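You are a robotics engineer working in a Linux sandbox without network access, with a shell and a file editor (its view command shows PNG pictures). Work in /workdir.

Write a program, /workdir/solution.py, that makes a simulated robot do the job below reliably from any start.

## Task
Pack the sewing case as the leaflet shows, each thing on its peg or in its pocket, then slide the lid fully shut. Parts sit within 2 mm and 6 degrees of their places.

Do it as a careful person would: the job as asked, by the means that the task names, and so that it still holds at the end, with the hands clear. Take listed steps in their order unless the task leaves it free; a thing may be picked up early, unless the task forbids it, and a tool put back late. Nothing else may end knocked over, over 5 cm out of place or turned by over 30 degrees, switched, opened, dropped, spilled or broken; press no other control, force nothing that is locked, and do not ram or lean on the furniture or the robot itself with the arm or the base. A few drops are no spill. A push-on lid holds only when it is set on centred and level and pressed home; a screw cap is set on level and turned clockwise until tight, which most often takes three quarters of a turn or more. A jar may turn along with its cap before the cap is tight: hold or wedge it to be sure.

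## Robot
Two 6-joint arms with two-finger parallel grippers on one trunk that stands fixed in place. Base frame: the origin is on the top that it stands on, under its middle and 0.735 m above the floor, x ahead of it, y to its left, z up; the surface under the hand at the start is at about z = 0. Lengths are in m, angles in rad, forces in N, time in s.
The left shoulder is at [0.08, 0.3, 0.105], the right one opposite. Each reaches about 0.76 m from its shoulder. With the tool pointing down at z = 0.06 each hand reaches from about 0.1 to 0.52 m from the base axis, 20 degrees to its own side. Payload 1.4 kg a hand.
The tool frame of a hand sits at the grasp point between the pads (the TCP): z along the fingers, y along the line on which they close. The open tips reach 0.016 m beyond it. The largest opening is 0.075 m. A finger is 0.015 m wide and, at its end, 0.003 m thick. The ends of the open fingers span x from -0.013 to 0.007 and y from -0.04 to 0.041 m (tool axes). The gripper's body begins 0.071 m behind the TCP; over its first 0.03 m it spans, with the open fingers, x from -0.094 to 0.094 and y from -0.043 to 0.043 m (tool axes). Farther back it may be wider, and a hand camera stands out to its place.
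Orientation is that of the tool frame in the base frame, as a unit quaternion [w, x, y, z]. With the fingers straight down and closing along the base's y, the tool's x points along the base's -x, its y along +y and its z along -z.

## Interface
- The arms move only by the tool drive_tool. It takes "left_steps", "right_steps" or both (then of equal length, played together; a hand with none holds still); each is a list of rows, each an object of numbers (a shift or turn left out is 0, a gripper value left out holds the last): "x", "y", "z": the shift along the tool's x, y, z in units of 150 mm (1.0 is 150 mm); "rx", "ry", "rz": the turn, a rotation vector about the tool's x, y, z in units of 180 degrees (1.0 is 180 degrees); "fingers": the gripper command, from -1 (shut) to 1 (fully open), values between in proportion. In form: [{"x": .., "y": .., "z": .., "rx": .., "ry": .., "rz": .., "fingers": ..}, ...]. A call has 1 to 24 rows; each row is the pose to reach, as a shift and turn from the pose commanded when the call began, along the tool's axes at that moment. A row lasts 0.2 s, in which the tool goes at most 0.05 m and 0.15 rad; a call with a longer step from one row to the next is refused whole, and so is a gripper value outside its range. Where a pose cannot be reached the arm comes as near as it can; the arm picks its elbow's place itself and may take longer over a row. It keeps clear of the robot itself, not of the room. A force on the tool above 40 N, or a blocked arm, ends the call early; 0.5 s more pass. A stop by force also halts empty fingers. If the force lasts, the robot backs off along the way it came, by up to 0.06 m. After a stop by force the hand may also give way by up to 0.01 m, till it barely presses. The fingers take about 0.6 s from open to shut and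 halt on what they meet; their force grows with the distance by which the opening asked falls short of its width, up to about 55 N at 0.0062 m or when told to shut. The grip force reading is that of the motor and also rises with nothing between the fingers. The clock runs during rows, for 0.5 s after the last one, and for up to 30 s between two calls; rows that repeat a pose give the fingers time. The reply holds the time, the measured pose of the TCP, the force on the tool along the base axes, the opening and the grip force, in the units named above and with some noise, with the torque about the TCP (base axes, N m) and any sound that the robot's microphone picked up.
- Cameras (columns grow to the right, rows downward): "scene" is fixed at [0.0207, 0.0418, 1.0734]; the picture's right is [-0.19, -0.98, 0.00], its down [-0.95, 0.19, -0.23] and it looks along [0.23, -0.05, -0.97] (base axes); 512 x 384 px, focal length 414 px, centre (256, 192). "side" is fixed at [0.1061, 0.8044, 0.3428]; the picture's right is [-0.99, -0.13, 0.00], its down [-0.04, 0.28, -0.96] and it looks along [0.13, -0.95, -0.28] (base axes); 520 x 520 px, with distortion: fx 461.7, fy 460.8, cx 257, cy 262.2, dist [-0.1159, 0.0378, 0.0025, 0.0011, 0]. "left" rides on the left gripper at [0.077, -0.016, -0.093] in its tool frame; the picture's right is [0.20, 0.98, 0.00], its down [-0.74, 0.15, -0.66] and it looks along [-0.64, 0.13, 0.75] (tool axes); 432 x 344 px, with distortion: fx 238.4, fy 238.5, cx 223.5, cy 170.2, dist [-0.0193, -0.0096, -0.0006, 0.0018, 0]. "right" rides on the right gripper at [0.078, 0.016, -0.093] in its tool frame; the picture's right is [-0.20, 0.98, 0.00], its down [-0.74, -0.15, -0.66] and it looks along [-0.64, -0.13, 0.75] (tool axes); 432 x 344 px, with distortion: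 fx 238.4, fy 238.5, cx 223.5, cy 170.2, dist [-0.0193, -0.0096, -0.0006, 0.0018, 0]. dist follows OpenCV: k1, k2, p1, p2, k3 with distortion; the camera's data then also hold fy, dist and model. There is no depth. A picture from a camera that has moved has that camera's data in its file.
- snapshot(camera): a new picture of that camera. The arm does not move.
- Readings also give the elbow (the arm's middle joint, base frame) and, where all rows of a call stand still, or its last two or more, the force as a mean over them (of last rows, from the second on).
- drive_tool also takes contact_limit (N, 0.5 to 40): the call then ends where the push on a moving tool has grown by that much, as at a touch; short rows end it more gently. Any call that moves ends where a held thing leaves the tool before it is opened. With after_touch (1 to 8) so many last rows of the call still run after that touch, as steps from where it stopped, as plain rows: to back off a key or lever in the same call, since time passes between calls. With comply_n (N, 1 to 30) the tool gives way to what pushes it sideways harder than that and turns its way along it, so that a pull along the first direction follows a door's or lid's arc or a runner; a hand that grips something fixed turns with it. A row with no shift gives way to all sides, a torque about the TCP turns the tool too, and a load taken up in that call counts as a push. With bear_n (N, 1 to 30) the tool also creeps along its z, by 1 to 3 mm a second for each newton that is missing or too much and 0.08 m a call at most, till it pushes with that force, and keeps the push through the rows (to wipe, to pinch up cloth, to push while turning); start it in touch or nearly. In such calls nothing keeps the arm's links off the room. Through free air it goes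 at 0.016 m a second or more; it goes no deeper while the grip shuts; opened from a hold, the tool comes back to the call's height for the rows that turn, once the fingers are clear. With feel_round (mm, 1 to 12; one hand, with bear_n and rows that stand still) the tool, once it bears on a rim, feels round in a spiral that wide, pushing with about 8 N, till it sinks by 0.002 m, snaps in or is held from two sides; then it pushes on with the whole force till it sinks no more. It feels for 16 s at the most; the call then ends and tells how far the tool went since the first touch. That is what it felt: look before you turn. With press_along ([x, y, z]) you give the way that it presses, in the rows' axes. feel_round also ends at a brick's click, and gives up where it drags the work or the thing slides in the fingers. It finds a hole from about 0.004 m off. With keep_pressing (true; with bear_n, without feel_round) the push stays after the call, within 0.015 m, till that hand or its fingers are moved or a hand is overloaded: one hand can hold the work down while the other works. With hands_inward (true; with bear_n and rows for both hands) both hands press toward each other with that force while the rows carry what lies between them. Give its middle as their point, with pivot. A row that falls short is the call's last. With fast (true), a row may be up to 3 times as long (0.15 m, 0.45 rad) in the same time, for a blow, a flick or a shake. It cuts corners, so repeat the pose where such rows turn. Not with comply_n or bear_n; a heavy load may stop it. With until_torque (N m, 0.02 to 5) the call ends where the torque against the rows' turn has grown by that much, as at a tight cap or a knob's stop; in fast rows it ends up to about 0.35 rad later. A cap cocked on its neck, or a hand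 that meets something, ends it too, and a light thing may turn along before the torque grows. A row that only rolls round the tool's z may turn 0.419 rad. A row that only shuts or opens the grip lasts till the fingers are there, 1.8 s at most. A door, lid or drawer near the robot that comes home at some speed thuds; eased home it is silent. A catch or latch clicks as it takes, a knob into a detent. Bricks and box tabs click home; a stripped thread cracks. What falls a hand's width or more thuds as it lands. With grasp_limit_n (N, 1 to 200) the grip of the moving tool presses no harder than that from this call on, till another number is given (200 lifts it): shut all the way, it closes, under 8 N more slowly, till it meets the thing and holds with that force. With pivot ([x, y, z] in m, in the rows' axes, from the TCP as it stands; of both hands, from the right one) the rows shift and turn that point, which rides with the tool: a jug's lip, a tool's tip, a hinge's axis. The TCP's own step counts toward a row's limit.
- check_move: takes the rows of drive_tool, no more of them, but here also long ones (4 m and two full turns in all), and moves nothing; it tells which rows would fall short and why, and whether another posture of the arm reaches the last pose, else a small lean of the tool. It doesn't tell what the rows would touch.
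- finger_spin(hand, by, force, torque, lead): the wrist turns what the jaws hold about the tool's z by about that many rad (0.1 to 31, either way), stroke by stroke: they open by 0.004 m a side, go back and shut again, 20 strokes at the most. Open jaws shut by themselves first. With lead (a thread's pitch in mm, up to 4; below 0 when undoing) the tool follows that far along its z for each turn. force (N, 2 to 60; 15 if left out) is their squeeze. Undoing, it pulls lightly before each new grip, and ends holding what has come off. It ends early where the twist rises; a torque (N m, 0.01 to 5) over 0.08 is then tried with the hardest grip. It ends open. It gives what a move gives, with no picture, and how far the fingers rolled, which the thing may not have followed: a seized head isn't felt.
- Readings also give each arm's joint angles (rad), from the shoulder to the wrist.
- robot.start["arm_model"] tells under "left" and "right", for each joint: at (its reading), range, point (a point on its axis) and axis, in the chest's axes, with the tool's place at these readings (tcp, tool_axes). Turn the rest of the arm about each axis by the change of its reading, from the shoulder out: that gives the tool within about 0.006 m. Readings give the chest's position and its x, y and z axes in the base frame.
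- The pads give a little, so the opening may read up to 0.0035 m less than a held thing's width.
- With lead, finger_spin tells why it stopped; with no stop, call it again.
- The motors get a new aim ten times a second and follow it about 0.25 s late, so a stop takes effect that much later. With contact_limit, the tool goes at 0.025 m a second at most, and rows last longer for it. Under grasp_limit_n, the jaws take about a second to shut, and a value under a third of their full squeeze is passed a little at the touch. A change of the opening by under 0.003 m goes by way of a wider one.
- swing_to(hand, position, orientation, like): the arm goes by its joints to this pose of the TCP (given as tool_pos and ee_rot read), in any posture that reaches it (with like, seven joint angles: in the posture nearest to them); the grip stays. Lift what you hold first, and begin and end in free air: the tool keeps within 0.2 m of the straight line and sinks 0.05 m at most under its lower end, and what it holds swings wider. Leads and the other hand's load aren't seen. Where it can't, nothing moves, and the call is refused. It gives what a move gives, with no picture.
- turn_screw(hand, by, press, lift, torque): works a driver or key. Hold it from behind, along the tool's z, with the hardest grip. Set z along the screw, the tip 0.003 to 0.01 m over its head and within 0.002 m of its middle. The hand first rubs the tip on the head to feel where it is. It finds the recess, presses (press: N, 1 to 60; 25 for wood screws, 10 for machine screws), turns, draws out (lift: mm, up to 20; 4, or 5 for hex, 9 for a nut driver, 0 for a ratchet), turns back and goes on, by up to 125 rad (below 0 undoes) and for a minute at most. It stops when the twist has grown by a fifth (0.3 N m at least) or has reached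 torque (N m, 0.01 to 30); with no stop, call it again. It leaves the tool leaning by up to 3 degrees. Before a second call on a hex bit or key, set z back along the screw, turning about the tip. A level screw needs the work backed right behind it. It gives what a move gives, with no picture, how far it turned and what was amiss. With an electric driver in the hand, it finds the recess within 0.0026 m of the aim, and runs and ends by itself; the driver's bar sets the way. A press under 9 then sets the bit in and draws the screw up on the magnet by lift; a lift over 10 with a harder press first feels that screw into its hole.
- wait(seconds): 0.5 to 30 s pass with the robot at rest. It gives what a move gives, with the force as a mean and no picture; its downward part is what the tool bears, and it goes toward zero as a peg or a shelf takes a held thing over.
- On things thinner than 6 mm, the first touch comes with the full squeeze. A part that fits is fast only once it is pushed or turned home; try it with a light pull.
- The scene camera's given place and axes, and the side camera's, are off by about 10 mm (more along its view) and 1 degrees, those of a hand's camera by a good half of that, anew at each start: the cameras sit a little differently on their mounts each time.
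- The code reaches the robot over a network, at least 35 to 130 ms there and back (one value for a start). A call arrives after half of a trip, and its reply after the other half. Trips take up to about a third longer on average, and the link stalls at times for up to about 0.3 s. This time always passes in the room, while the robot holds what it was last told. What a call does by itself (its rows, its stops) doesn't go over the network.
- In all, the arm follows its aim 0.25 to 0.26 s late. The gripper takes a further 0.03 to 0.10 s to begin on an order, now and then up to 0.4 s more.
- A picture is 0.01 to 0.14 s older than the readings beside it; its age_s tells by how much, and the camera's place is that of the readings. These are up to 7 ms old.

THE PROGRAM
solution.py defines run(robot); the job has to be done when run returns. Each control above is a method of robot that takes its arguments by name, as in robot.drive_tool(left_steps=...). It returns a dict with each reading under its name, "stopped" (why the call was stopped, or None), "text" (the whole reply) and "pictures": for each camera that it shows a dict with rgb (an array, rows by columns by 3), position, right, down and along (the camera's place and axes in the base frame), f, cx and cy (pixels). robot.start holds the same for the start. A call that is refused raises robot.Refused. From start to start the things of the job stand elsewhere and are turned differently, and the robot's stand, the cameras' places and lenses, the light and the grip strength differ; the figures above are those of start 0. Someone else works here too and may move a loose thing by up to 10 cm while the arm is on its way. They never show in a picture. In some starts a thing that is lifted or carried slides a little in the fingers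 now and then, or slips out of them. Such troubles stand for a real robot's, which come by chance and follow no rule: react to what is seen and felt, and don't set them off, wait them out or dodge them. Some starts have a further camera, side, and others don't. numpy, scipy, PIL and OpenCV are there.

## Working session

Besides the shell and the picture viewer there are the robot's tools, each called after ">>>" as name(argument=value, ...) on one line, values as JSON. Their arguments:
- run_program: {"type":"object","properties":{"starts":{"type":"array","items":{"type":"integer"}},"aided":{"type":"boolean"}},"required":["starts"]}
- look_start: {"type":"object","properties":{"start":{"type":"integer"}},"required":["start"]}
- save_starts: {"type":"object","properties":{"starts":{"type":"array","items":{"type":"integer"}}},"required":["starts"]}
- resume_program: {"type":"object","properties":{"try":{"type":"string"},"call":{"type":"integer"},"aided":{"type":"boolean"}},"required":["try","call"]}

Start 0 reads:
time_s: 0.0
left_tool_pos: [0.3971, 0.2947, 0.1242]
left_ee_rot: [-0.008, -0.001, 1.0, -0.004]
left_ft_force: [-0.7, 0.0, -0.6]
left_wrist_torque: [-0.05, 0.03, -0.02]
left_grip_width: 0.075
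left_grasp_force: 0.0
left_joint angles: [0.009, 0.445, 0.0, 1.286, 1.428, 1.562, 0.01]
left_elbow: [0.1941, 0.299, 0.3432]
right_tool_pos: [0.399, -0.2959, 0.1257]
right_ee_rot: [-0.014, -0.003, 1.0, 0.003]
right_ft_force: [1.4, 0.0, -0.2]
right_wrist_torque: [-0.01, -0.01, -0.01]
right_grip_width: 0.075
right_grasp_force: 0.1
right_joint angles: [0.009, 0.466, 0.0, 1.251, 1.452, 1.564, 0.003]
right_elbow: [0.1992, -0.2989, 0.341]
chest position: [0.0002, -0.0, 0.105]
chest axes: [[1.0, 0.0, 0.0], [0.0, 1.0, 0.0], [0.0, 0.0, 1.0]]
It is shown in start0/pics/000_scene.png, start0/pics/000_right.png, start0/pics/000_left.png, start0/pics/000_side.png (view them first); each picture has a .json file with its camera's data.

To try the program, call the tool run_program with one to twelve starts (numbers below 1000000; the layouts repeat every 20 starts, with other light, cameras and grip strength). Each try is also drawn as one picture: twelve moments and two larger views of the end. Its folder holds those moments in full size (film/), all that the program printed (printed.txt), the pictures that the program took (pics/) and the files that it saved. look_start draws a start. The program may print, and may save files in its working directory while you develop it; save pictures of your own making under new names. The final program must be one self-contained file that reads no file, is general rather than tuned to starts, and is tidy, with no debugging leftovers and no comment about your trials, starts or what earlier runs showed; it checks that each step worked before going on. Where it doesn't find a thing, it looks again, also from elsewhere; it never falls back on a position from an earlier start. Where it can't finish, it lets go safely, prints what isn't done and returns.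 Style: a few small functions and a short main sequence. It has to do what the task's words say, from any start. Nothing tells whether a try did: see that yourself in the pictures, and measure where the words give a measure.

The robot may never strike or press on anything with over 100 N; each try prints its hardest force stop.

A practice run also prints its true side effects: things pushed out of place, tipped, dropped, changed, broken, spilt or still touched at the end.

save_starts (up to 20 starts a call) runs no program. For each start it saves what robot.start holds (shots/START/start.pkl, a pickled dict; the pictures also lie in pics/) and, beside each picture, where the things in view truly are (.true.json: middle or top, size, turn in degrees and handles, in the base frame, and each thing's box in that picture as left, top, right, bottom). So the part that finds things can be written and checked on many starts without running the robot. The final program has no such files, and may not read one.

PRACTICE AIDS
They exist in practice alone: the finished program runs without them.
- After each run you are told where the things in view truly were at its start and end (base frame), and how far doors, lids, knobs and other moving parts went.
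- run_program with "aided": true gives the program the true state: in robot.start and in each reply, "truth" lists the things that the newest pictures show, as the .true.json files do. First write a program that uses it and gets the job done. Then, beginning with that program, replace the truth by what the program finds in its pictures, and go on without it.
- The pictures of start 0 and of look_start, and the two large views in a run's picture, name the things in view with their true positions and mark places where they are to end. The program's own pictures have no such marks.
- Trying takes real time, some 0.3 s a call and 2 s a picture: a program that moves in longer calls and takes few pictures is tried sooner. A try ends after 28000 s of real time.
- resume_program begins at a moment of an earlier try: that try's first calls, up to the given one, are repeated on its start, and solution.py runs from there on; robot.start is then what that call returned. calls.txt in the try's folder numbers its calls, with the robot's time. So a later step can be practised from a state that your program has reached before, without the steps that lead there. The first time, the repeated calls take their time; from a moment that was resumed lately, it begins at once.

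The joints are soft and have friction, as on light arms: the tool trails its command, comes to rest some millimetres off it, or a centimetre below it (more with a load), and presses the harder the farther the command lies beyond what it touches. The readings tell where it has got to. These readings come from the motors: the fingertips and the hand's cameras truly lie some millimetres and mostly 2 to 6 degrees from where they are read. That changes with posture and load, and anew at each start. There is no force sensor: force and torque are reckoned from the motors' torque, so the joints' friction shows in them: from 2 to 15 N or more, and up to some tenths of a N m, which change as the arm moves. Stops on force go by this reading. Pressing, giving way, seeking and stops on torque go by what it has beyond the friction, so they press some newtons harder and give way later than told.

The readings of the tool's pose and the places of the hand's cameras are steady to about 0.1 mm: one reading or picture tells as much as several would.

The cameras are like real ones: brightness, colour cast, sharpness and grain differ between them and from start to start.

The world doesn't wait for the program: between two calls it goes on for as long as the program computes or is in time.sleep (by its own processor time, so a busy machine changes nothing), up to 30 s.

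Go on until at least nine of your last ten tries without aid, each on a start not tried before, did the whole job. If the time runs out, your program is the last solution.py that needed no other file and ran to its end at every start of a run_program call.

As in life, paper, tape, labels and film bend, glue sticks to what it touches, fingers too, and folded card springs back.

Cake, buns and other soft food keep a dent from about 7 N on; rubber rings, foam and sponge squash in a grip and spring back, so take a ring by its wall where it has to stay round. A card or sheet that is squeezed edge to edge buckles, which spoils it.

```bash
cd /workdir; ls -laR . | head -60; cat start0/pics/*.json; nproc; free -g; python3 -c "import cv2,scipy,numpy;print(cv2.__version__,scipy.__version__,numpy.__version__)"; pip list 2>/dev/null
```

```text
.:
total 16
drwxr-xr-x  4 agent agent 4096 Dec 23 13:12 .
drwxr-xr-x 22 root  root  4096 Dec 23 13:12 ..
drwxr-xr-x  2 agent agent 4096 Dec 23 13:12 pics
drwxr-xr-x  3 agent agent 4096 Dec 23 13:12 start0

./pics:
total 8
drwxr-xr-x 2 agent agent 4096 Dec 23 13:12 .
drwxr-xr-x 4 agent agent 4096 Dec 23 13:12 ..

./start0:
total 12
drwxr-xr-x 3 agent agent 4096 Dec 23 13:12 .
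drwxr-xr-x 4 agent agent 4096 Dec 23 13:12 ..
drwxr-xr-x 2 agent agent 4096 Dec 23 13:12 pics

./start0/pics:
total 1108
drwxr-xr-x 2 agent agent   4096 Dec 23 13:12 .
drwxr-xr-x 3 agent agent   4096 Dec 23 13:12 ..
-rw-r--r-- 1 agent agent    277 Jan  1  1970 000_left.json
-rw-r--r-- 1 agent agent 217393 Jan  1  1970 000_left.png
-rw-r--r-- 1 agent agent    278 Jan  1  1970 000_right.json
-rw-r--r-- 1 agent agent 200620 Jan  1  1970 000_right.png
-rw-r--r-- 1 agent agent    198 Jan  1  1970 000_scene.json
-rw-r--r-- 1 agent agent 285698 Jan  1  1970 000_scene.png
-rw-r--r-- 1 agent agent    275 Jan  1  1970 000_side.json
-rw-r--r-- 1 agent agent 397528 Jan  1  1970 000_side.png
{"position": [0.3214, 0.2804, 0.2201], "right": [-0.2058, 0.9786, -0.0046], "down": [0.749, 0.1605, 0.6428], "along": [0.6298, 0.1288, -0.766], "f": 238.4, "cx": 223.5, "cy": 170.2, "fy": 238.5, "dist": [-0.0193, -0.0096, -0.0006, 0.0018, 0], "model": "radial", "age_s": 0.037}{"position": [0.3236, -0.2805, 0.2214], "right": [0.1967, 0.9804, 0.0023], "down": [0.7579, -0.1536, 0.634], "along": [0.622, -0.1229, -0.7733], "f": 238.4, "cx": 223.5, "cy": 170.2, "fy": 238.5, "dist": [-0.0193, -0.0096, -0.0006, 0.0018, 0], "model": "radial", "age_s": 0.013}{"position": [0.0207, 0.0418, 1.0734], "right": [-0.1947, -0.9809, 0.0], "down": [-0.9539, 0.1893, -0.233], "along": [0.2285, -0.0454, -0.9725], "f": 413.8, "cx": 256.0, "cy": 192.0, "age_s": 0.092}{"position": [0.1061, 0.8044, 0.3428], "right": [-0.9911, -0.1332, 0.0], "down": [-0.0378, 0.281, -0.959], "along": [0.1277, -0.9504, -0.2835], "f": 461.7, "cx": 257.0, "cy": 262.2, "fy": 460.8, "dist": [-0.1159, 0.0378, 0.0025, 0.0011, 0], "model": "radial", "age_s": 0.036}2
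               total        used        free      shared  buff/cache   available
Mem:               3           0           3           0           0           3
Swap:              0           0           0
4.12.0 1.16.1 2.3.5
```

View /workdir/start0/pics/000_scene.png

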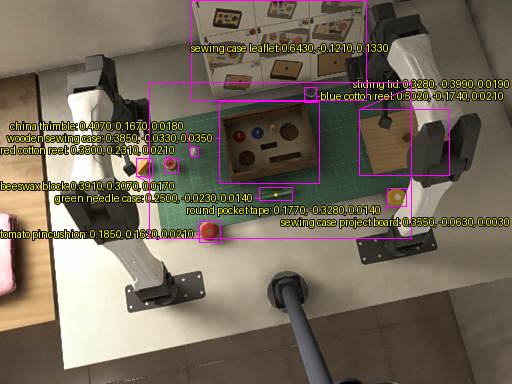

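View /workdir/start0/pics/000_right.png

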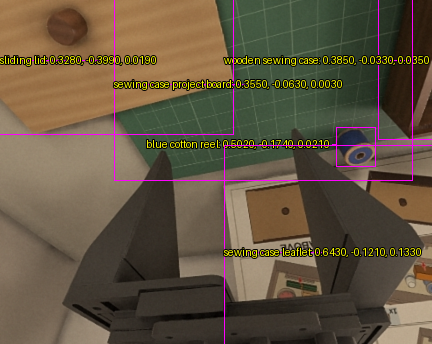

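View /workdir/start0/pics/000_left.png

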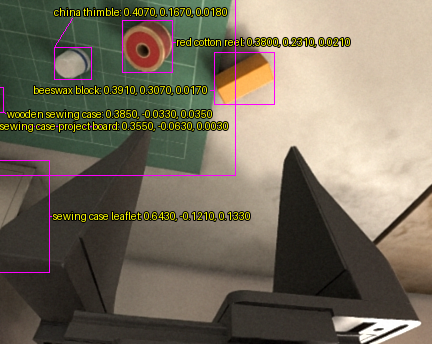

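View /workdir/start0/pics/000_side.png

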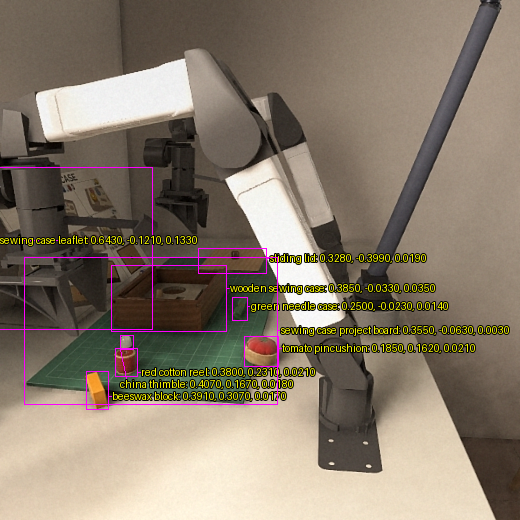

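>>> save_starts(starts=[0,1,2,3,4,5,6,7,8,9,10,11,12,13,14,15,16,17,18,19])

```text
shots/0: start.pkl, pics/000_scene.true.json, pics/000_right.true.json, pics/000_left.true.json, pics/000_side.true.json
shots/1: start.pkl, pics/000_scene.true.json, pics/000_right.true.json, pics/000_left.true.json, pics/000_side.true.json
shots/2: start.pkl, pics/000_scene.true.json, pics/000_right.true.json, pics/000_left.true.json, pics/000_side.true.json
shots/3: start.pkl, pics/000_scene.true.json, pics/000_right.true.json, pics/000_left.true.json, pics/000_side.true.json
shots/4: start.pkl, pics/000_scene.true.json, pics/000_right.true.json, pics/000_left.true.json, pics/000_side.true.json
shots/5: start.pkl, pics/000_scene.true.json, pics/000_right.true.json, pics/000_left.true.json, pics/000_side.true.json
shots/6: start.pkl, pics/000_scene.true.json, pics/000_right.true.json, pics/000_left.true.json, pics/000_side.true.json
shots/7: start.pkl, pics/000_scene.true.json, pics/000_right.true.json, pics/000_left.true.json, pics/000_side.true.json
shots/8: start.pkl, pics/000_scene.true.json, pics/000_right.true.json, pics/000_left.true.json, pics/000_side.true.json
shots/9: start.pkl, pics/000_scene.true.json, pics/000_right.true.json, pics/000_left.true.json, pics/000_side.true.json
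shots/10: start.pkl, pics/000_scene.true.json, pics/000_right.true.json, pics/000_left.true.json, pics/000_side.true.json
shots/11: start.pkl, pics/000_scene.true.json, pics/000_right.true.json, pics/000_left.true.json, pics/000_side.true.json
shots/12: start.pkl, pics/000_scene.true.json, pics/000_right.true.json, pics/000_left.true.json, pics/000_side.true.json
shots/13: start.pkl, pics/000_scene.true.json, pics/000_right.true.json, pics/000_left.true.json, pics/000_side.true.json
shots/14: start.pkl, pics/000_scene.true.json, pics/000_right.true.json, pics/000_left.true.json, pics/000_side.true.json
shots/15: start.pkl, pics/000_scene.true.json, pics/000_right.true.json, pics/000_left.true.json, pics/000_side.true.json
shots/16: start.pkl, pics/000_scene.true.json, pics/000_right.true.json, pics/000_left.true.json, pics/000_side.true.json
shots/17: start.pkl, pics/000_scene.true.json, pics/000_right.true.json, pics/000_left.true.json, pics/000_side.true.json
shots/18: start.pkl, pics/000_scene.true.json, pics/000_right.true.json, pics/000_left.true.json, pics/000_side.true.json
shots/19: start.pkl, pics/000_scene.true.json, pics/000_right.true.json, pics/000_left.true.json, pics/000_side.true.json
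```

```bash
cd /workdir; ls shots/0 shots/0/pics; cat shots/0/pics/000_scene.true.json; echo; python3 -c "
import pickle
d=pickle.load(open('shots/0/start.pkl','rb'))
for k,v in d.items():
    if k=='pictures':
        for c,p in v.items(): print(c,{a:(b if a!='rgb' else b.shape) for a,b in p.items()})
    else: print(k,':',v)
"; python3 -m pip list 2>/dev/null; python3 -c "
import pkgutil
print([m.name for m in pkgutil.iter_modules() if 'site-packages' in str(m.module_finder) or 'dist-packages' in str(m.module_finder)])"; which gcc g++ cc
```

```text
shots/0:
pics
start.pkl

shots/0/pics:
000_left.json
000_left.png
000_left.true.json
000_right.json
000_right.png
000_right.true.json
000_scene.json
000_scene.png
000_scene.true.json
000_side.json
000_side.png
000_side.true.json
{"time_s": 0.0, "things": [{"name": "wooden sewing case", "centre": [0.385, -0.033, 0.035], "size": [0.23, 0.166, 0.058], "yaw": -90.0, "tilt": 0, "foot_top_z": [0.006, 0.064], "box": [219, 101, 319, 183]}, {"name": "red cotton reel", "centre": [0.38, 0.231, 0.021], "size": [0.03, 0.03, 0.03], "yaw": 157.0, "tilt": 0, "foot_top_z": [0.006, 0.036], "box": [164, 158, 178, 172]}, {"name": "blue cotton reel", "centre": [0.502, -0.174, 0.021], "size": [0.03, 0.03, 0.03], "yaw": 155.0, "tilt": 0, "foot_top_z": [0.006, 0.036], "box": [304, 87, 316, 102]}, {"name": "china thimble", "centre": [0.407, 0.167, 0.018], "size": [0.02, 0.02, 0.024], "yaw": 82.0, "tilt": 0, "foot_top_z": [0.006, 0.03], "box": [190, 147, 198, 156]}, {"name": "tomato pincushion", "centre": [0.185, 0.162, 0.021], "size": [0.052, 0.052, 0.033], "yaw": 155.0, "tilt": 11, "foot_top_z": [-0.002, 0.044], "box": [199, 221, 220, 242]}, {"name": "round pocket tape", "centre": [0.177, -0.328, 0.014], "size": [0.044, 0.044, 0.022], "yaw": 10.0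, "tilt": 9, "foot_top_z": [-0.001, 0.029], "box": [387, 188, 406, 206]}, {"name": "beeswax block", "centre": [0.391, 0.307, 0.017], "size": [0.044, 0.016, 0.028], "yaw": -52.0, "tilt": 9, "foot_top_z": [0.0, 0.034], "box": [136, 158, 152, 176]}, {"name": "green needle case", "centre": [0.25, -0.023, 0.014], "size": [0.016, 0.016, 0.084], "yaw": 177.0, "tilt": 90, "foot_top_z": [0.006, 0.022], "box": [259, 187, 292, 200]}, {"name": "sliding lid", "centre": [0.328, -0.399, 0.019], "size": [0.222, 0.157, 0.025], "yaw": 91.0, "tilt": 0, "foot_top_z": [0.006, 0.031], "box": [359, 109, 449, 175]}, {"name": "sewing case project board", "centre": [0.355, -0.063, 0.003], "size": [0.7, 0.32, 0.006], "yaw": -90.0, "tilt": 0, "foot_top_z": [0.0, 0.006], "box": [149, 82, 411, 238]}, {"name": "sewing case leaflet", "centre": [0.643, -0.121, 0.133], "size": [0.42, 0.193, 0.265], "yaw": -90.0, "tilt": 0, "foot_top_z": [0.0, 0.265], "box": [191, 0, 366, 100]}]}
stopped : None
text : time_s: 0.0
left_tool_pos: [0.3971, 0.2947, 0.1242]
left_ee_rot: [-0.008, -0.001, 1.0, -0.004]
left_ft_force: [-0.7, 0.0, -0.6]
left_wrist_torque: [-0.05, 0.03, -0.02]
left_grip_width: 0.075
left_grasp_force: 0.0
left_joint angles: [0.009, 0.445, 0.0, 1.286, 1.428, 1.562, 0.01]
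left_elbow: [0.1941, 0.299, 0.3432]
right_tool_pos: [0.399, -0.2959, 0.1257]
right_ee_rot: [-0.014, -0.003, 1.0, 0.003]
right_ft_force: [1.4, 0.0, -0.2]
right_wrist_torque: [-0.01, -0.01, -0.01]
right_grip_width: 0.075
right_grasp_force: 0.1
right_joint angles: [0.009, 0.466, 0.0, 1.251, 1.452, 1.564, 0.003]
right_elbow: [0.1992, -0.2989, 0.341]
chest position: [0.0002, -0.0, 0.105]
chest axes: [[1.0, 0.0, 0.0], [0.0, 1.0, 0.0], [0.0, 0.0, 1.0]]
time_s : 0.0
left_tool_pos : [0.3971, 0.2947, 0.1242]
left_ee_rot : [-0.008, -0.001, 1.0, -0.004]
left_ft_force : [-0.7, 0.0, -0.6]
left_wrist_torque : [-0.05, 0.03, -0.02]
left_grip_width : 0.075
left_grasp_force : 0.0
left_joint angles : [0.009, 0.445, 0.0, 1.286, 1.428, 1.562, 0.01]
left_elbow : [0.1941, 0.299, 0.3432]
right_tool_pos : [0.399, -0.2959, 0.1257]
right_ee_rot : [-0.014, -0.003, 1.0, 0.003]
right_ft_force : [1.4, 0.0, -0.2]
right_wrist_torque : [-0.01, -0.01, -0.01]
right_grip_width : 0.075
right_grasp_force : 0.1
right_joint angles : [0.009, 0.466, 0.0, 1.251, 1.452, 1.564, 0.003]
right_elbow : [0.1992, -0.2989, 0.341]
chest position : [0.0002, -0.0, 0.105]
chest axes : [[1.0, 0.0, 0.0], [0.0, 1.0, 0.0], [0.0, 0.0, 1.0]]
scene {'position': array([0.0207, 0.0418, 1.0734]), 'right': array([-0.1947, -0.9809,  0.    ]), 'down': array([-0.9539,  0.1893, -0.233 ]), 'along': array([ 0.2285, -0.0454, -0.9725]), 'f': 413.8, 'cx': 256.0, 'cy': 192.0, 'age_s': 0.092, 'rgb': (384, 512, 3)}
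right {'position': array([ 0.3236, -0.2805,  0.2214]), 'right': array([0.1967, 0.9804, 0.0023]), 'down': array([ 0.7579, -0.1536,  0.634 ]), 'along': array([ 0.622 , -0.1229, -0.7733]), 'f': 238.4, 'cx': 223.5, 'cy': 170.2, 'fy': 238.5, 'dist': array([-0.0193, -0.0096, -0.0006,  0.0018,  0.    ]), 'model': 'radial', 'age_s': 0.013, 'rgb': (344, 432, 3)}
left {'position': array([0.3214, 0.2804, 0.2201]), 'right': array([-0.2058,  0.9786, -0.0046]), 'down': array([0.749 , 0.1605, 0.6428]), 'along': array([ 0.6298,  0.1288, -0.766 ]), 'f': 238.4, 'cx': 223.5, 'cy': 170.2, 'fy': 238.5, 'dist': array([-0.0193, -0.0096, -0.0006,  0.0018,  0.    ]), 'model': 'radial', 'age_s': 0.037, 'rgb': (344, 432, 3)}
side {'position': array([0.1061, 0.8044, 0.3428]), 'right': array([-0.9911, -0.1332,  0.    ]), 'down': array([-0.0378,  0.281 , -0.959 ]), 'along': array([ 0.1277, -0.9504, -0.2835]), 'f': 461.7, 'cx': 257.0, 'cy': 262.2, 'fy': 460.8, 'dist': array([-0.1159,  0.0378,  0.0025,  0.0011,  0.    ]), 'model': 'radial', 'age_s': 0.036, 'rgb': (520, 520, 3)}
arm_model : {'left': {'at': [0.0089, 0.44471, 0.0, 1.28561, 1.4275, 1.5612, 0.01065], 'range': [[-2.58309, 3.01942], [-1.53589, 2.05949], [0.0, 0.0], [0.03491, 3.05433], [-1.53589, 1.53589], [0.03491, 3.10669], [-2.05949, 2.05949]], 'point': [[0.06, 0.3, -0.0409], [0.08, 0.2998, 0.0], [0.08, 0.2998, 0.0], [0.1936, 0.2988, 0.2384], [0.445, 0.2965, 0.2587], [0.4833, 0.2962, 0.1841], [0.4432, 0.2962, 0.1494]], 'axis': [[0.0, 0.0, -1.0], [0.009, 1.0, 0.0], [0.0, 0.0, 0.0], [0.009, 1.0, 0.0], [0.009, 1.0, 0.0], [0.9998, -0.009, -0.0162], [0.0162, 0.0094, 0.9998]], 'slides': [False, False, False, False, False, False, False], 'tcp': [0.3971, 0.2949, 0.0192], 'tool_axes': [[-0.9999, -0.0016, 0.0163], [-0.0017, 1.0, -0.0094], [-0.0162, -0.0094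, -0.9998]]}, 'right': {'at': [0.00838, 0.46548, 0.0, 1.25175, 1.45211, 1.56347, 0.00314], 'range': [[-2.58309, 3.01942], [-1.53589, 2.05949], [0.0, 0.0], [0.03491, 3.05433], [-1.53589, 1.53589], [0.03491, 3.10669], [-2.05949, 2.05949]], 'point': [[0.06, -0.3, -0.0409], [0.08, -0.2998, 0.0], [0.08, -0.2998, 0.0], [0.1985, -0.2988, 0.2359], [0.4496, -0.2967, 0.2595], [0.4871, -0.2964, 0.1845], [0.4466, -0.2965, 0.1503]], 'axis': [[0.0, 0.0, 1.0], [-0.0084, 1.0, 0.0], [0.0, 0.0, 0.0], [-0.0084, 1.0, 0.0], [-0.0084, 1.0, 0.0], [-0.9996, -0.0084, 0.0278], [-0.0278, 0.0071, -0.9996]], 'slides': [False, False, False, False, False, False, False], 'tcp': [0.399, -0.2958, 0.0206], 'tool_axes': [[-0.9996, -0.0052, 0.0278], [-0.005, 1.0, 0.0072], [-0.0278, 0.0071, -0.9996]]}}
['OpenGL', 'PIL', 'absl', 'etils', 'fsspec', 'glfw', 'importlib_resources', 'mujoco', 'numpy', 'scipy', 'typing_extensions', 'zipp']which: no gcc in (/usr/local/sbin:/usr/local/bin:/usr/sbin:/usr/bin:/sbin:/bin)
which: no g++ in (/usr/local/sbin:/usr/local/bin:/usr/sbin:/usr/bin:/sbin:/bin)
which: no cc in (/usr/local/sbin:/usr/local/bin:/usr/sbin:/usr/bin:/sbin:/bin)
```

```bash
cd /workdir; mkdir -p v; python3 -c "
import cv2,numpy as np
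for k in range(0,20,4):
    ims=[cv2.resize(cv2.imread(f'shots/{i}/pics/000_scene.png'),None,fx=1.8,fy=1.8,interpolation=cv2.INTER_CUBIC) for i in range(k,k+4)]
    print([i.shape for i in ims])
    cv2.imwrite(f'v/sc{k}.png',np.vstack([np.hstack(ims[:2]),np.hstack(ims[2:])]))
"
```

```text
[(691, 922, 3), (691, 922, 3), (691, 922, 3), (691, 922, 3)]
[(691, 922, 3), (691, 922, 3), (691, 922, 3), (691, 922, 3)]
[(691, 922, 3), (691, 922, 3), (691, 922, 3), (691, 922, 3)]
[(691, 922, 3), (691, 922, 3), (691, 922, 3), (691, 922, 3)]
[(691, 922, 3), (691, 922, 3), (691, 922, 3), (691, 922, 3)]
```

View /workdir/v/sc0.png

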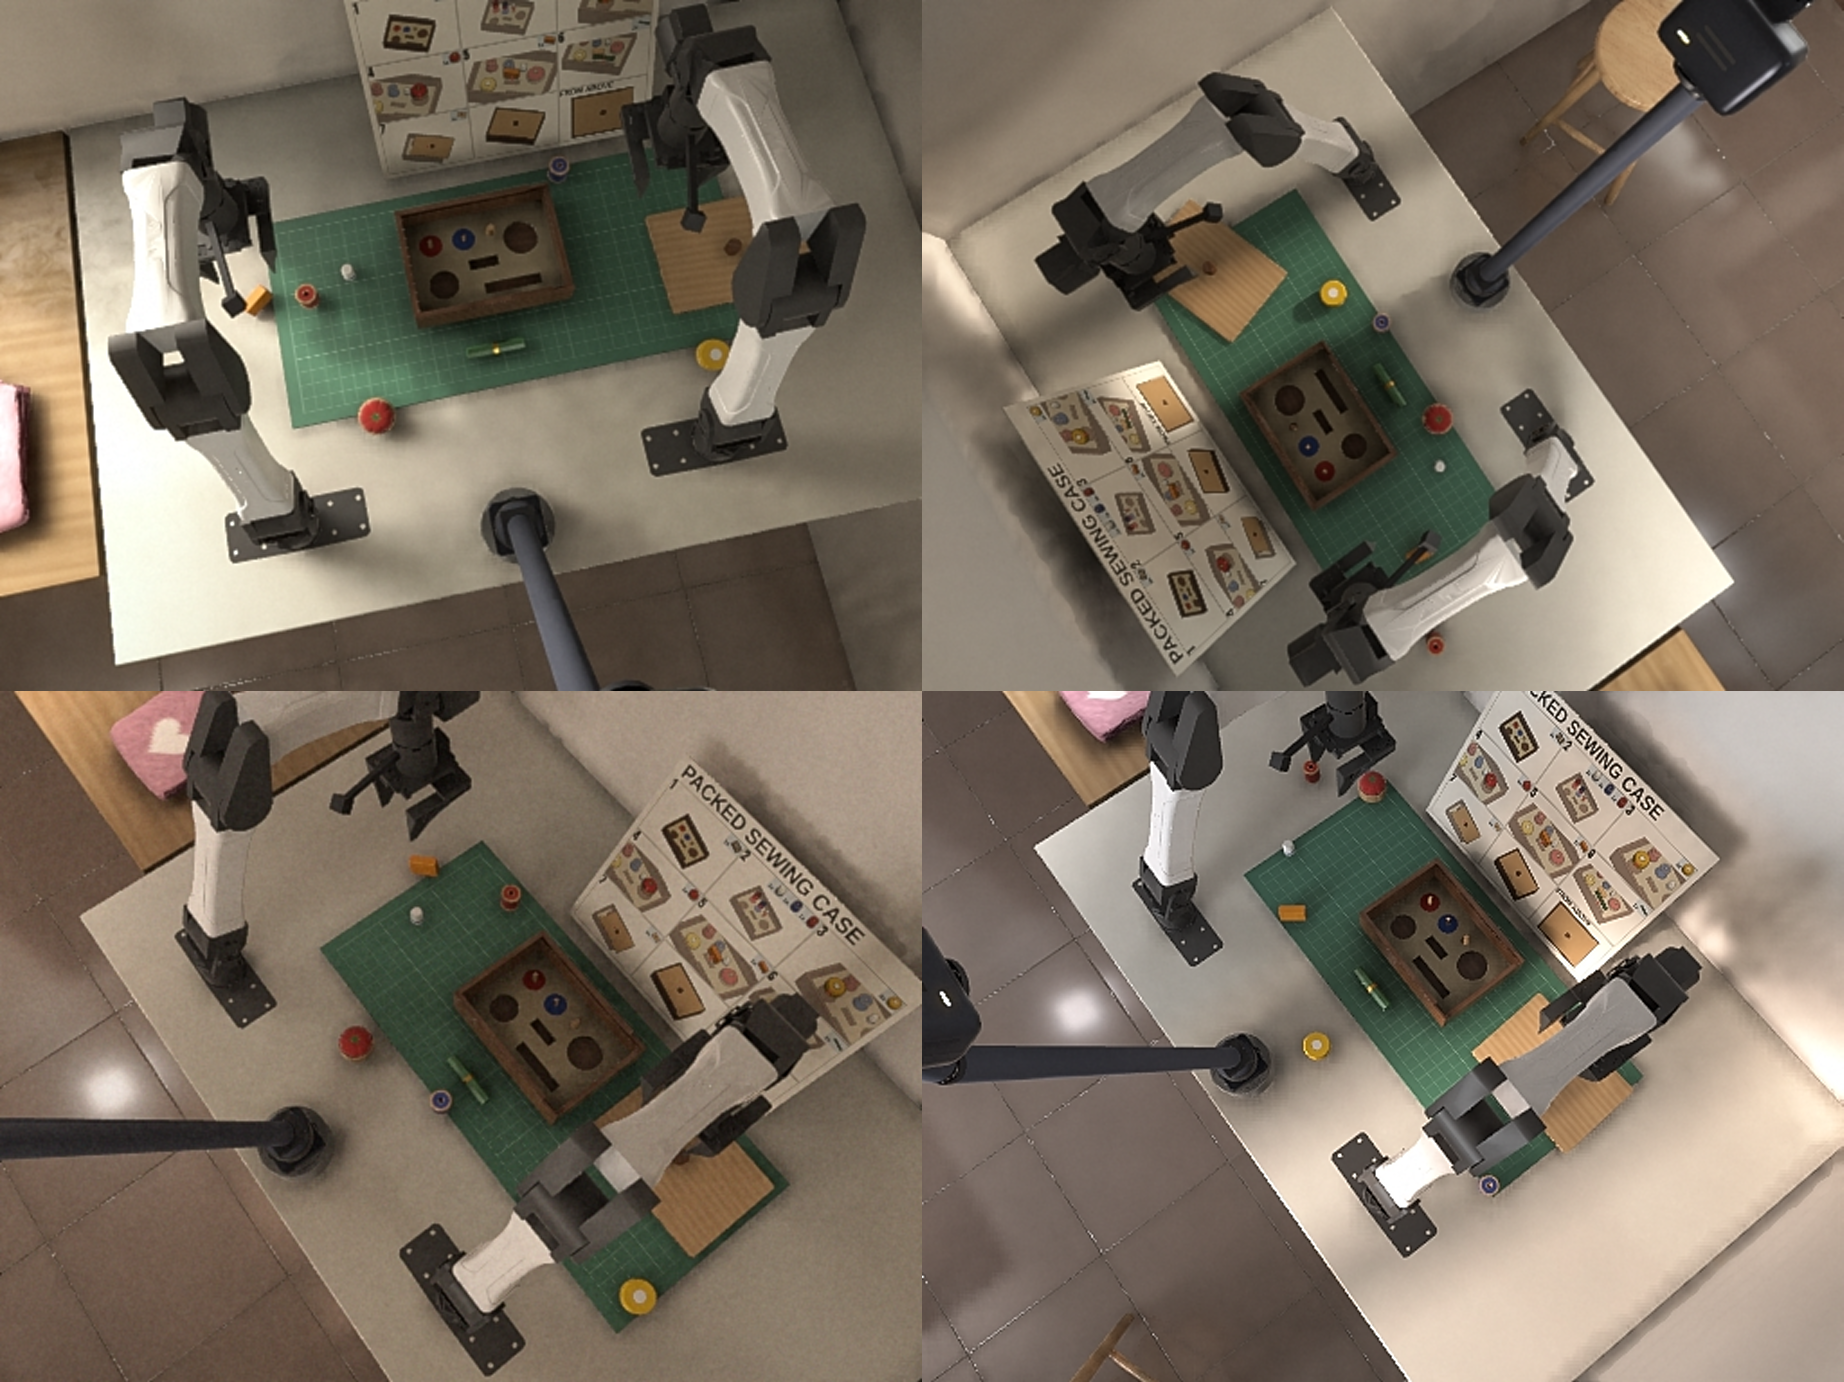

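View /workdir/v/sc4.png

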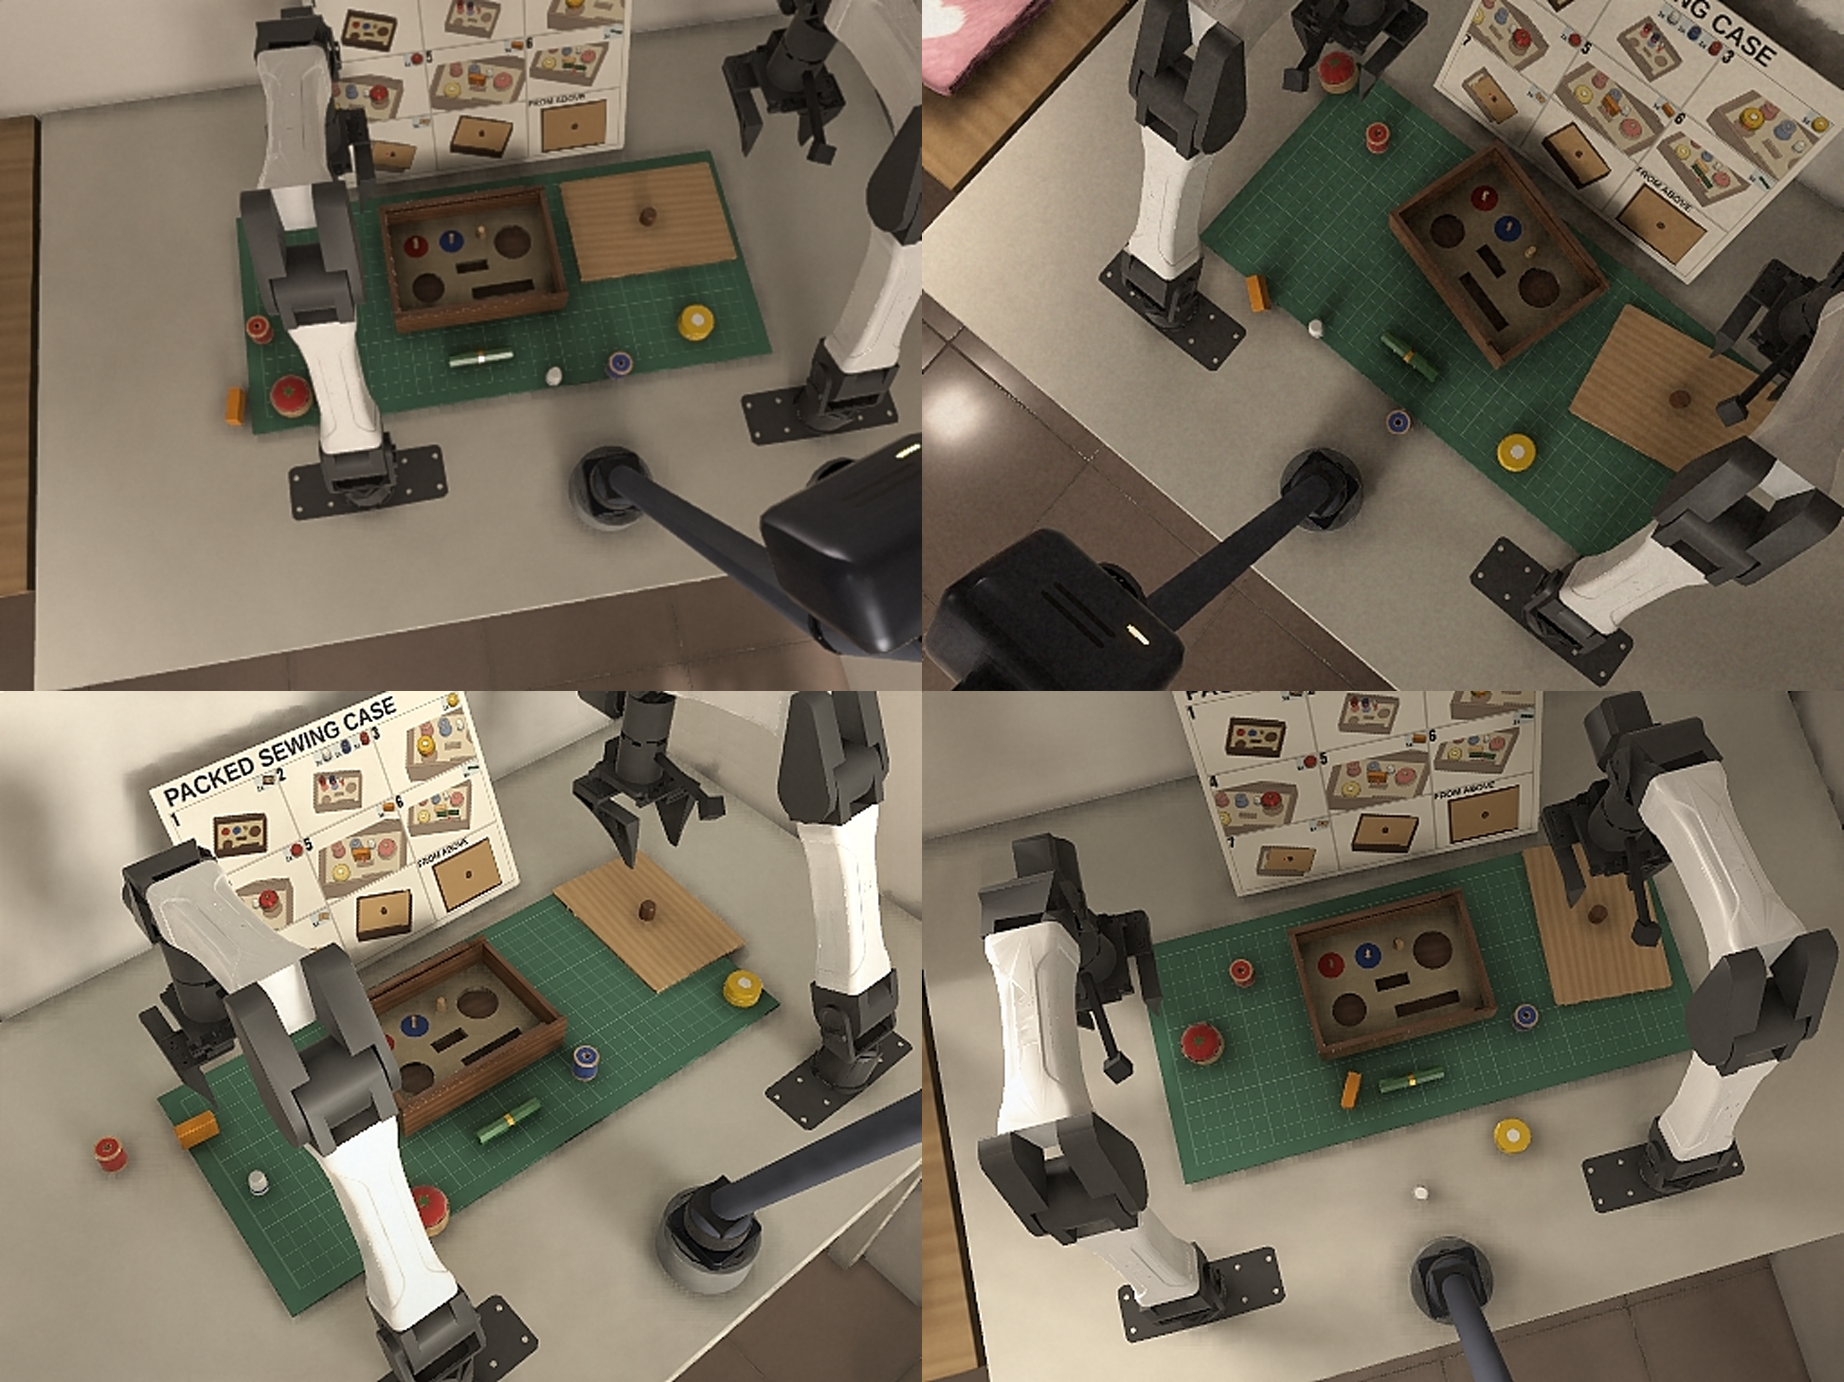

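```bash
cd /workdir; python3 -c "
import json,glob
T={}
for i in range(20):
    d={}
    for f in glob.glob(f'shots/{i}/pics/*.true.json'):
        for t in json.load(open(f))['things']: d[t['name']]=t
    T[i]=d
names=sorted({n for d in T.values() for n in d})
for n in names:
    print(n, {tuple(T[i][n]['size']) for i in T if n in T[i]})
    print('  '+'; '.join('%d:%.0f,%.0f,%.0f y%.0f t%d'%(i,*[1000*c for c in T[i][n]['centre']],T[i][n]['yaw'],T[i][n]['tilt']) for i in T if n in T[i]))
"
```

```text
beeswax block {(0.044, 0.016, 0.028)}
  0:391,307,17 y-52 t9; 1:347,324,20 y-7 t0; 2:407,252,18 y129 t12; 3:221,170,20 y-37 t0; 4:184,457,14 y-9 t0; 5:139,218,19 y-129 t17; 6:440,353,20 y85 t0; 7:254,58,20 y-28 t0; 8:444,322,20 y81 t0; 9:228,225,20 y-43 t0; 10:122,39,14 y-118 t0; 11:423,350,20 y-59 t0; 12:440,227,20 y-118 t0; 13:377,329,20 y59 t0; 14:360,309,14 y-49 t0; 15:195,87,20 y52 t0; 16:481,304,20 y-159 t0; 17:530,162,14 y-125 t0; 18:222,232,20 y1 t0; 19:399,312,8 y20 t90
bench winder {(0.17, 0.11, 0.09)}
  16:279,-10,-180 y-90 t0
blue cotton reel {(0.03, 0.03, 0.03)}
  0:502,-174,21 y155 t0; 1:183,-36,21 y90 t0; 2:196,-75,21 y92 t0; 3:198,-389,21 y9 t0; 4:155,-47,21 y178 t0; 5:123,-21,18 y-119 t12; 6:244,-52,21 y-50 t0; 7:288,-182,21 y16 t0; 8:228,-51,21 y-176 t0; 9:135,-200,19 y61 t17; 10:200,-48,21 y-91 t0; 11:189,132,21 y115 t0; 12:176,61,21 y134 t0; 13:185,83,21 y-103 t0; 14:124,-31,15 y177 t0; 15:188,31,20 y1 t22; 16:251,-137,21 y-32 t0; 17:282,-465,21 y-86 t0; 18:222,-324,21 y155 t0; 19:239,-115,21 y16 t0
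brass thumb nut {(0.026, 0.026, 0.014)}
  1:174,110,-218 y-90 t0
china thimble {(0.02, 0.02, 0.024)}
  0:407,167,18 y82 t0; 1:238,223,18 y-64 t0; 2:346,188,18 y-61 t0; 3:288,278,18 y-141 t0; 4:157,39,18 y176 t0; 5:150,134,18 y-131 t0; 6:343,332,18 y178 t0; 7:109,7,12 y143 t0; 8:471,395,9 y179 t94; 9:201,-47,18 y-151 t0; 10:345,111,18 y79 t0; 11:251,132,18 y-72 t0; 12:378,164,18 y44 t0; 13:447,294,18 y-64 t0; 14:267,167,18 y-74 t0; 15:283,347,18 y28 t0; 16:479,179,18 y-173 t0; 17:295,117,18 y7 t0; 18:252,50,18 y-177 t0; 19:212,174,18 y-177 t0
folded pink t-shirt {(0.189, 0.229, 0.021)}
  2:250,699,10 y-91 t0; 14:250,699,10 y-91 t0
green needle case {(0.016, 0.016, 0.084)}
  0:250,-23,14 y177 t90; 1:232,61,14 y178 t90; 2:250,-70,14 y180 t90; 3:250,-20,14 y-175 t90; 4:200,130,14 y-177 t90; 5:196,21,14 y-178 t90; 6:241,68,14 y174 t90; 7:250,-20,14 y-175 t90; 8:236,60,14 y-178 t90; 9:200,30,14 y-177 t90; 10:250,30,14 y159 t90; 11:224,49,14 y-170 t90; 12:229,-26,14 y-168 t90; 13:237,113,14 y-172 t90; 14:250,-70,14 y157 t90; 15:249,116,14 y-177 t90; 16:250,30,14 y-176 t90; 17:246,-93,14 y-152 t90; 18:250,-20,14 y-175 t90; 19:220,-25,14 y-179 t90
red cotton reel {(0.03, 0.03, 0.03)}
  0:380,231,21 y157 t0; 1:407,458,15 y166 t0; 2:479,122,21 y-94 t0; 3:410,378,15 y102 t0; 4:282,416,21 y138 t0; 5:393,230,21 y89 t0; 6:473,442,15 y175 t0; 7:440,156,21 y98 t0; 8:242,344,21 y-106 t0; 9:404,180,21 y96 t0; 10:345,291,21 y-156 t0; 11:199,319,21 y-70 t0; 12:370,214,21 y27 t0; 13:454,406,21 y-88 t0; 14:302,248,19 y118 t19; 15:518,457,15 y99 t0; 16:226,131,21 y-56 t0; 17:197,276,15 y28 t0; 18:499,307,15 y-179 t0; 19:180,125,21 y-121 t0
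round pocket tape {(0.044, 0.044, 0.022)}
  0:177,-328,14 y10 t9; 1:224,-126,17 y-85 t0; 2:246,-440,17 y93 t0; 3:117,-44,11 y-107 t0; 4:200,-164,17 y111 t0; 5:182,-154,17 y126 t0; 6:211,-290,17 y-162 t0; 7:147,-124,11 y-125 t0; 8:137,-135,11 y-83 t0; 9:152,-273,17 y-19 t0; 10:251,-237,17 y61 t0; 11:146,-14,11 y-166 t0; 12:186,-197,17 y162 t0; 13:195,-14,17 y-27 t0; 14:204,-141,17 y-86 t0; 15:199,-133,17 y-75 t0; 16:145,-5,11 y-40 t0; 17:222,-412,17 y76 t0; 18:248,-122,17 y-103 t0; 19:197,-262,17 y114 t0
scrap tray {(0.092, 0.12, 0.024)}
  12:264,-235,-213 y-90 t0; 16:264,-185,-213 y-90 t0
sewing case leaflet {(0.42, 0.193, 0.265)}
  0:643,-121,133 y-90 t0; 1:631,16,133 y-89 t0; 2:637,-157,133 y-90 t0; 3:631,-16,133 y-89 t0; 4:585,77,133 y-90 t0; 5:591,9,133 y-92 t0; 6:637,8,133 y-90 t0; 7:640,-73,133 y-92 t0; 8:635,4,133 y-88 t0; 9:597,-86,133 y-90 t0; 10:637,-59,133 y-88 t0; 11:621,32,133 y-90 t0; 12:623,-84,133 y-90 t0; 13:635,90,133 y-90 t0; 14:647,-100,133 y-91 t0; 15:638,90,133 y-90 t0; 16:637,-64,133 y-90 t0; 17:635,-110,133 y-90 t0; 18:635,-42,133 y-92 t0; 19:625,-146,133 y-90 t0
sewing case project board {(0.7, 0.32, 0.006)}
  0:355,-63,3 y-90 t0; 1:337,20,3 y-91 t0; 2:355,-110,3 y-90 t0; 3:355,-60,3 y-90 t0; 4:305,90,3 y-90 t0; 5:300,-22,3 y-91 t0; 6:344,24,3 y-92 t0; 7:355,-60,3 y-90 t0; 8:341,20,3 y-90 t0; 9:305,-10,3 y-90 t0; 10:355,-10,3 y-90 t0; 11:329,9,3 y-90 t0; 12:335,-62,3 y-88 t0; 13:344,79,3 y-87 t0; 14:355,-110,3 y-90 t0; 15:354,76,3 y-90 t0; 16:355,-10,3 y-90 t0; 17:352,-130,3 y-88 t0; 18:355,-60,3 y-90 t0; 19:326,-63,3 y-89 t0
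sliding lid {(0.222, 0.157, 0.025)}
  0:328,-399,19 y91 t0; 1:380,-284,19 y-71 t0; 2:415,-338,19 y-90 t0; 3:400,-312,19 y94 t0; 4:365,-138,19 y-90 t0; 5:357,-271,19 y-82 t0; 6:382,-291,19 y176 t0; 7:398,-317,19 y-5 t0; 8:388,-305,19 y-105 t0; 9:365,-238,19 y-90 t0; 10:398,-298,19 y105 t0; 11:233,-322,19 y71 t0; 12:340,-287,19 y99 t0; 13:380,-244,19 y-101 t0; 14:427,-439,19 y173 t0; 15:369,-155,19 y-79 t0; 16:415,-238,19 y-90 t0; 17:403,-417,19 y-88 t0; 18:415,-288,19 y-90 t0; 19:379,-327,19 y89 t0
tomato pincushion {(0.052, 0.052, 0.033)}
  0:185,162,21 y155 t11; 1:195,155,23 y146 t0; 2:152,74,17 y115 t0; 3:479,284,23 y-104 t0; 4:185,383,23 y18 t0; 5:435,332,21 y155 t13; 6:206,210,23 y145 t0; 7:363,228,23 y135 t0; 8:331,386,20 y-5 t9; 9:157,180,23 y-99 t0; 10:212,185,23 y128 t0; 11:409,227,23 y121 t0; 12:380,304,20 y-103 t10; 13:197,352,23 y140 t0; 14:349,46,23 y-164 t0; 15:401,335,23 y-24 t0; 16:379,348,21 y118 t12; 17:232,165,23 y108 t0; 18:477,233,23 y-20 t0; 19:486,202,22 y-34 t13
winder project board {(0.48, 0.28, 0.006)}
  1:259,40,-228 y-90 t0; 12:259,-60,-228 y-90 t0
wooden sewing case {(0.23, 0.166, 0.058)}
  0:385,-33,35 y-90 t0; 1:367,50,35 y-91 t0; 2:385,-80,35 y-90 t0; 3:385,-30,35 y-90 t0; 4:335,120,35 y-90 t0; 5:360,13,35 y-106 t0; 6:375,52,35 y-92 t0; 7:385,-30,35 y-90 t0; 8:371,50,35 y-90 t0; 9:335,20,35 y-90 t0; 10:390,-15,35 y0 t0; 11:359,39,35 y-90 t0; 12:364,-31,35 y-88 t0; 13:372,110,35 y-87 t0; 14:415,-200,35 y-99 t0; 15:384,106,35 y-90 t0; 16:385,20,35 y-90 t0; 17:391,-11,35 y0 t0; 18:385,-30,35 y-90 t0; 19:355,-32,35 y-89 t0
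```

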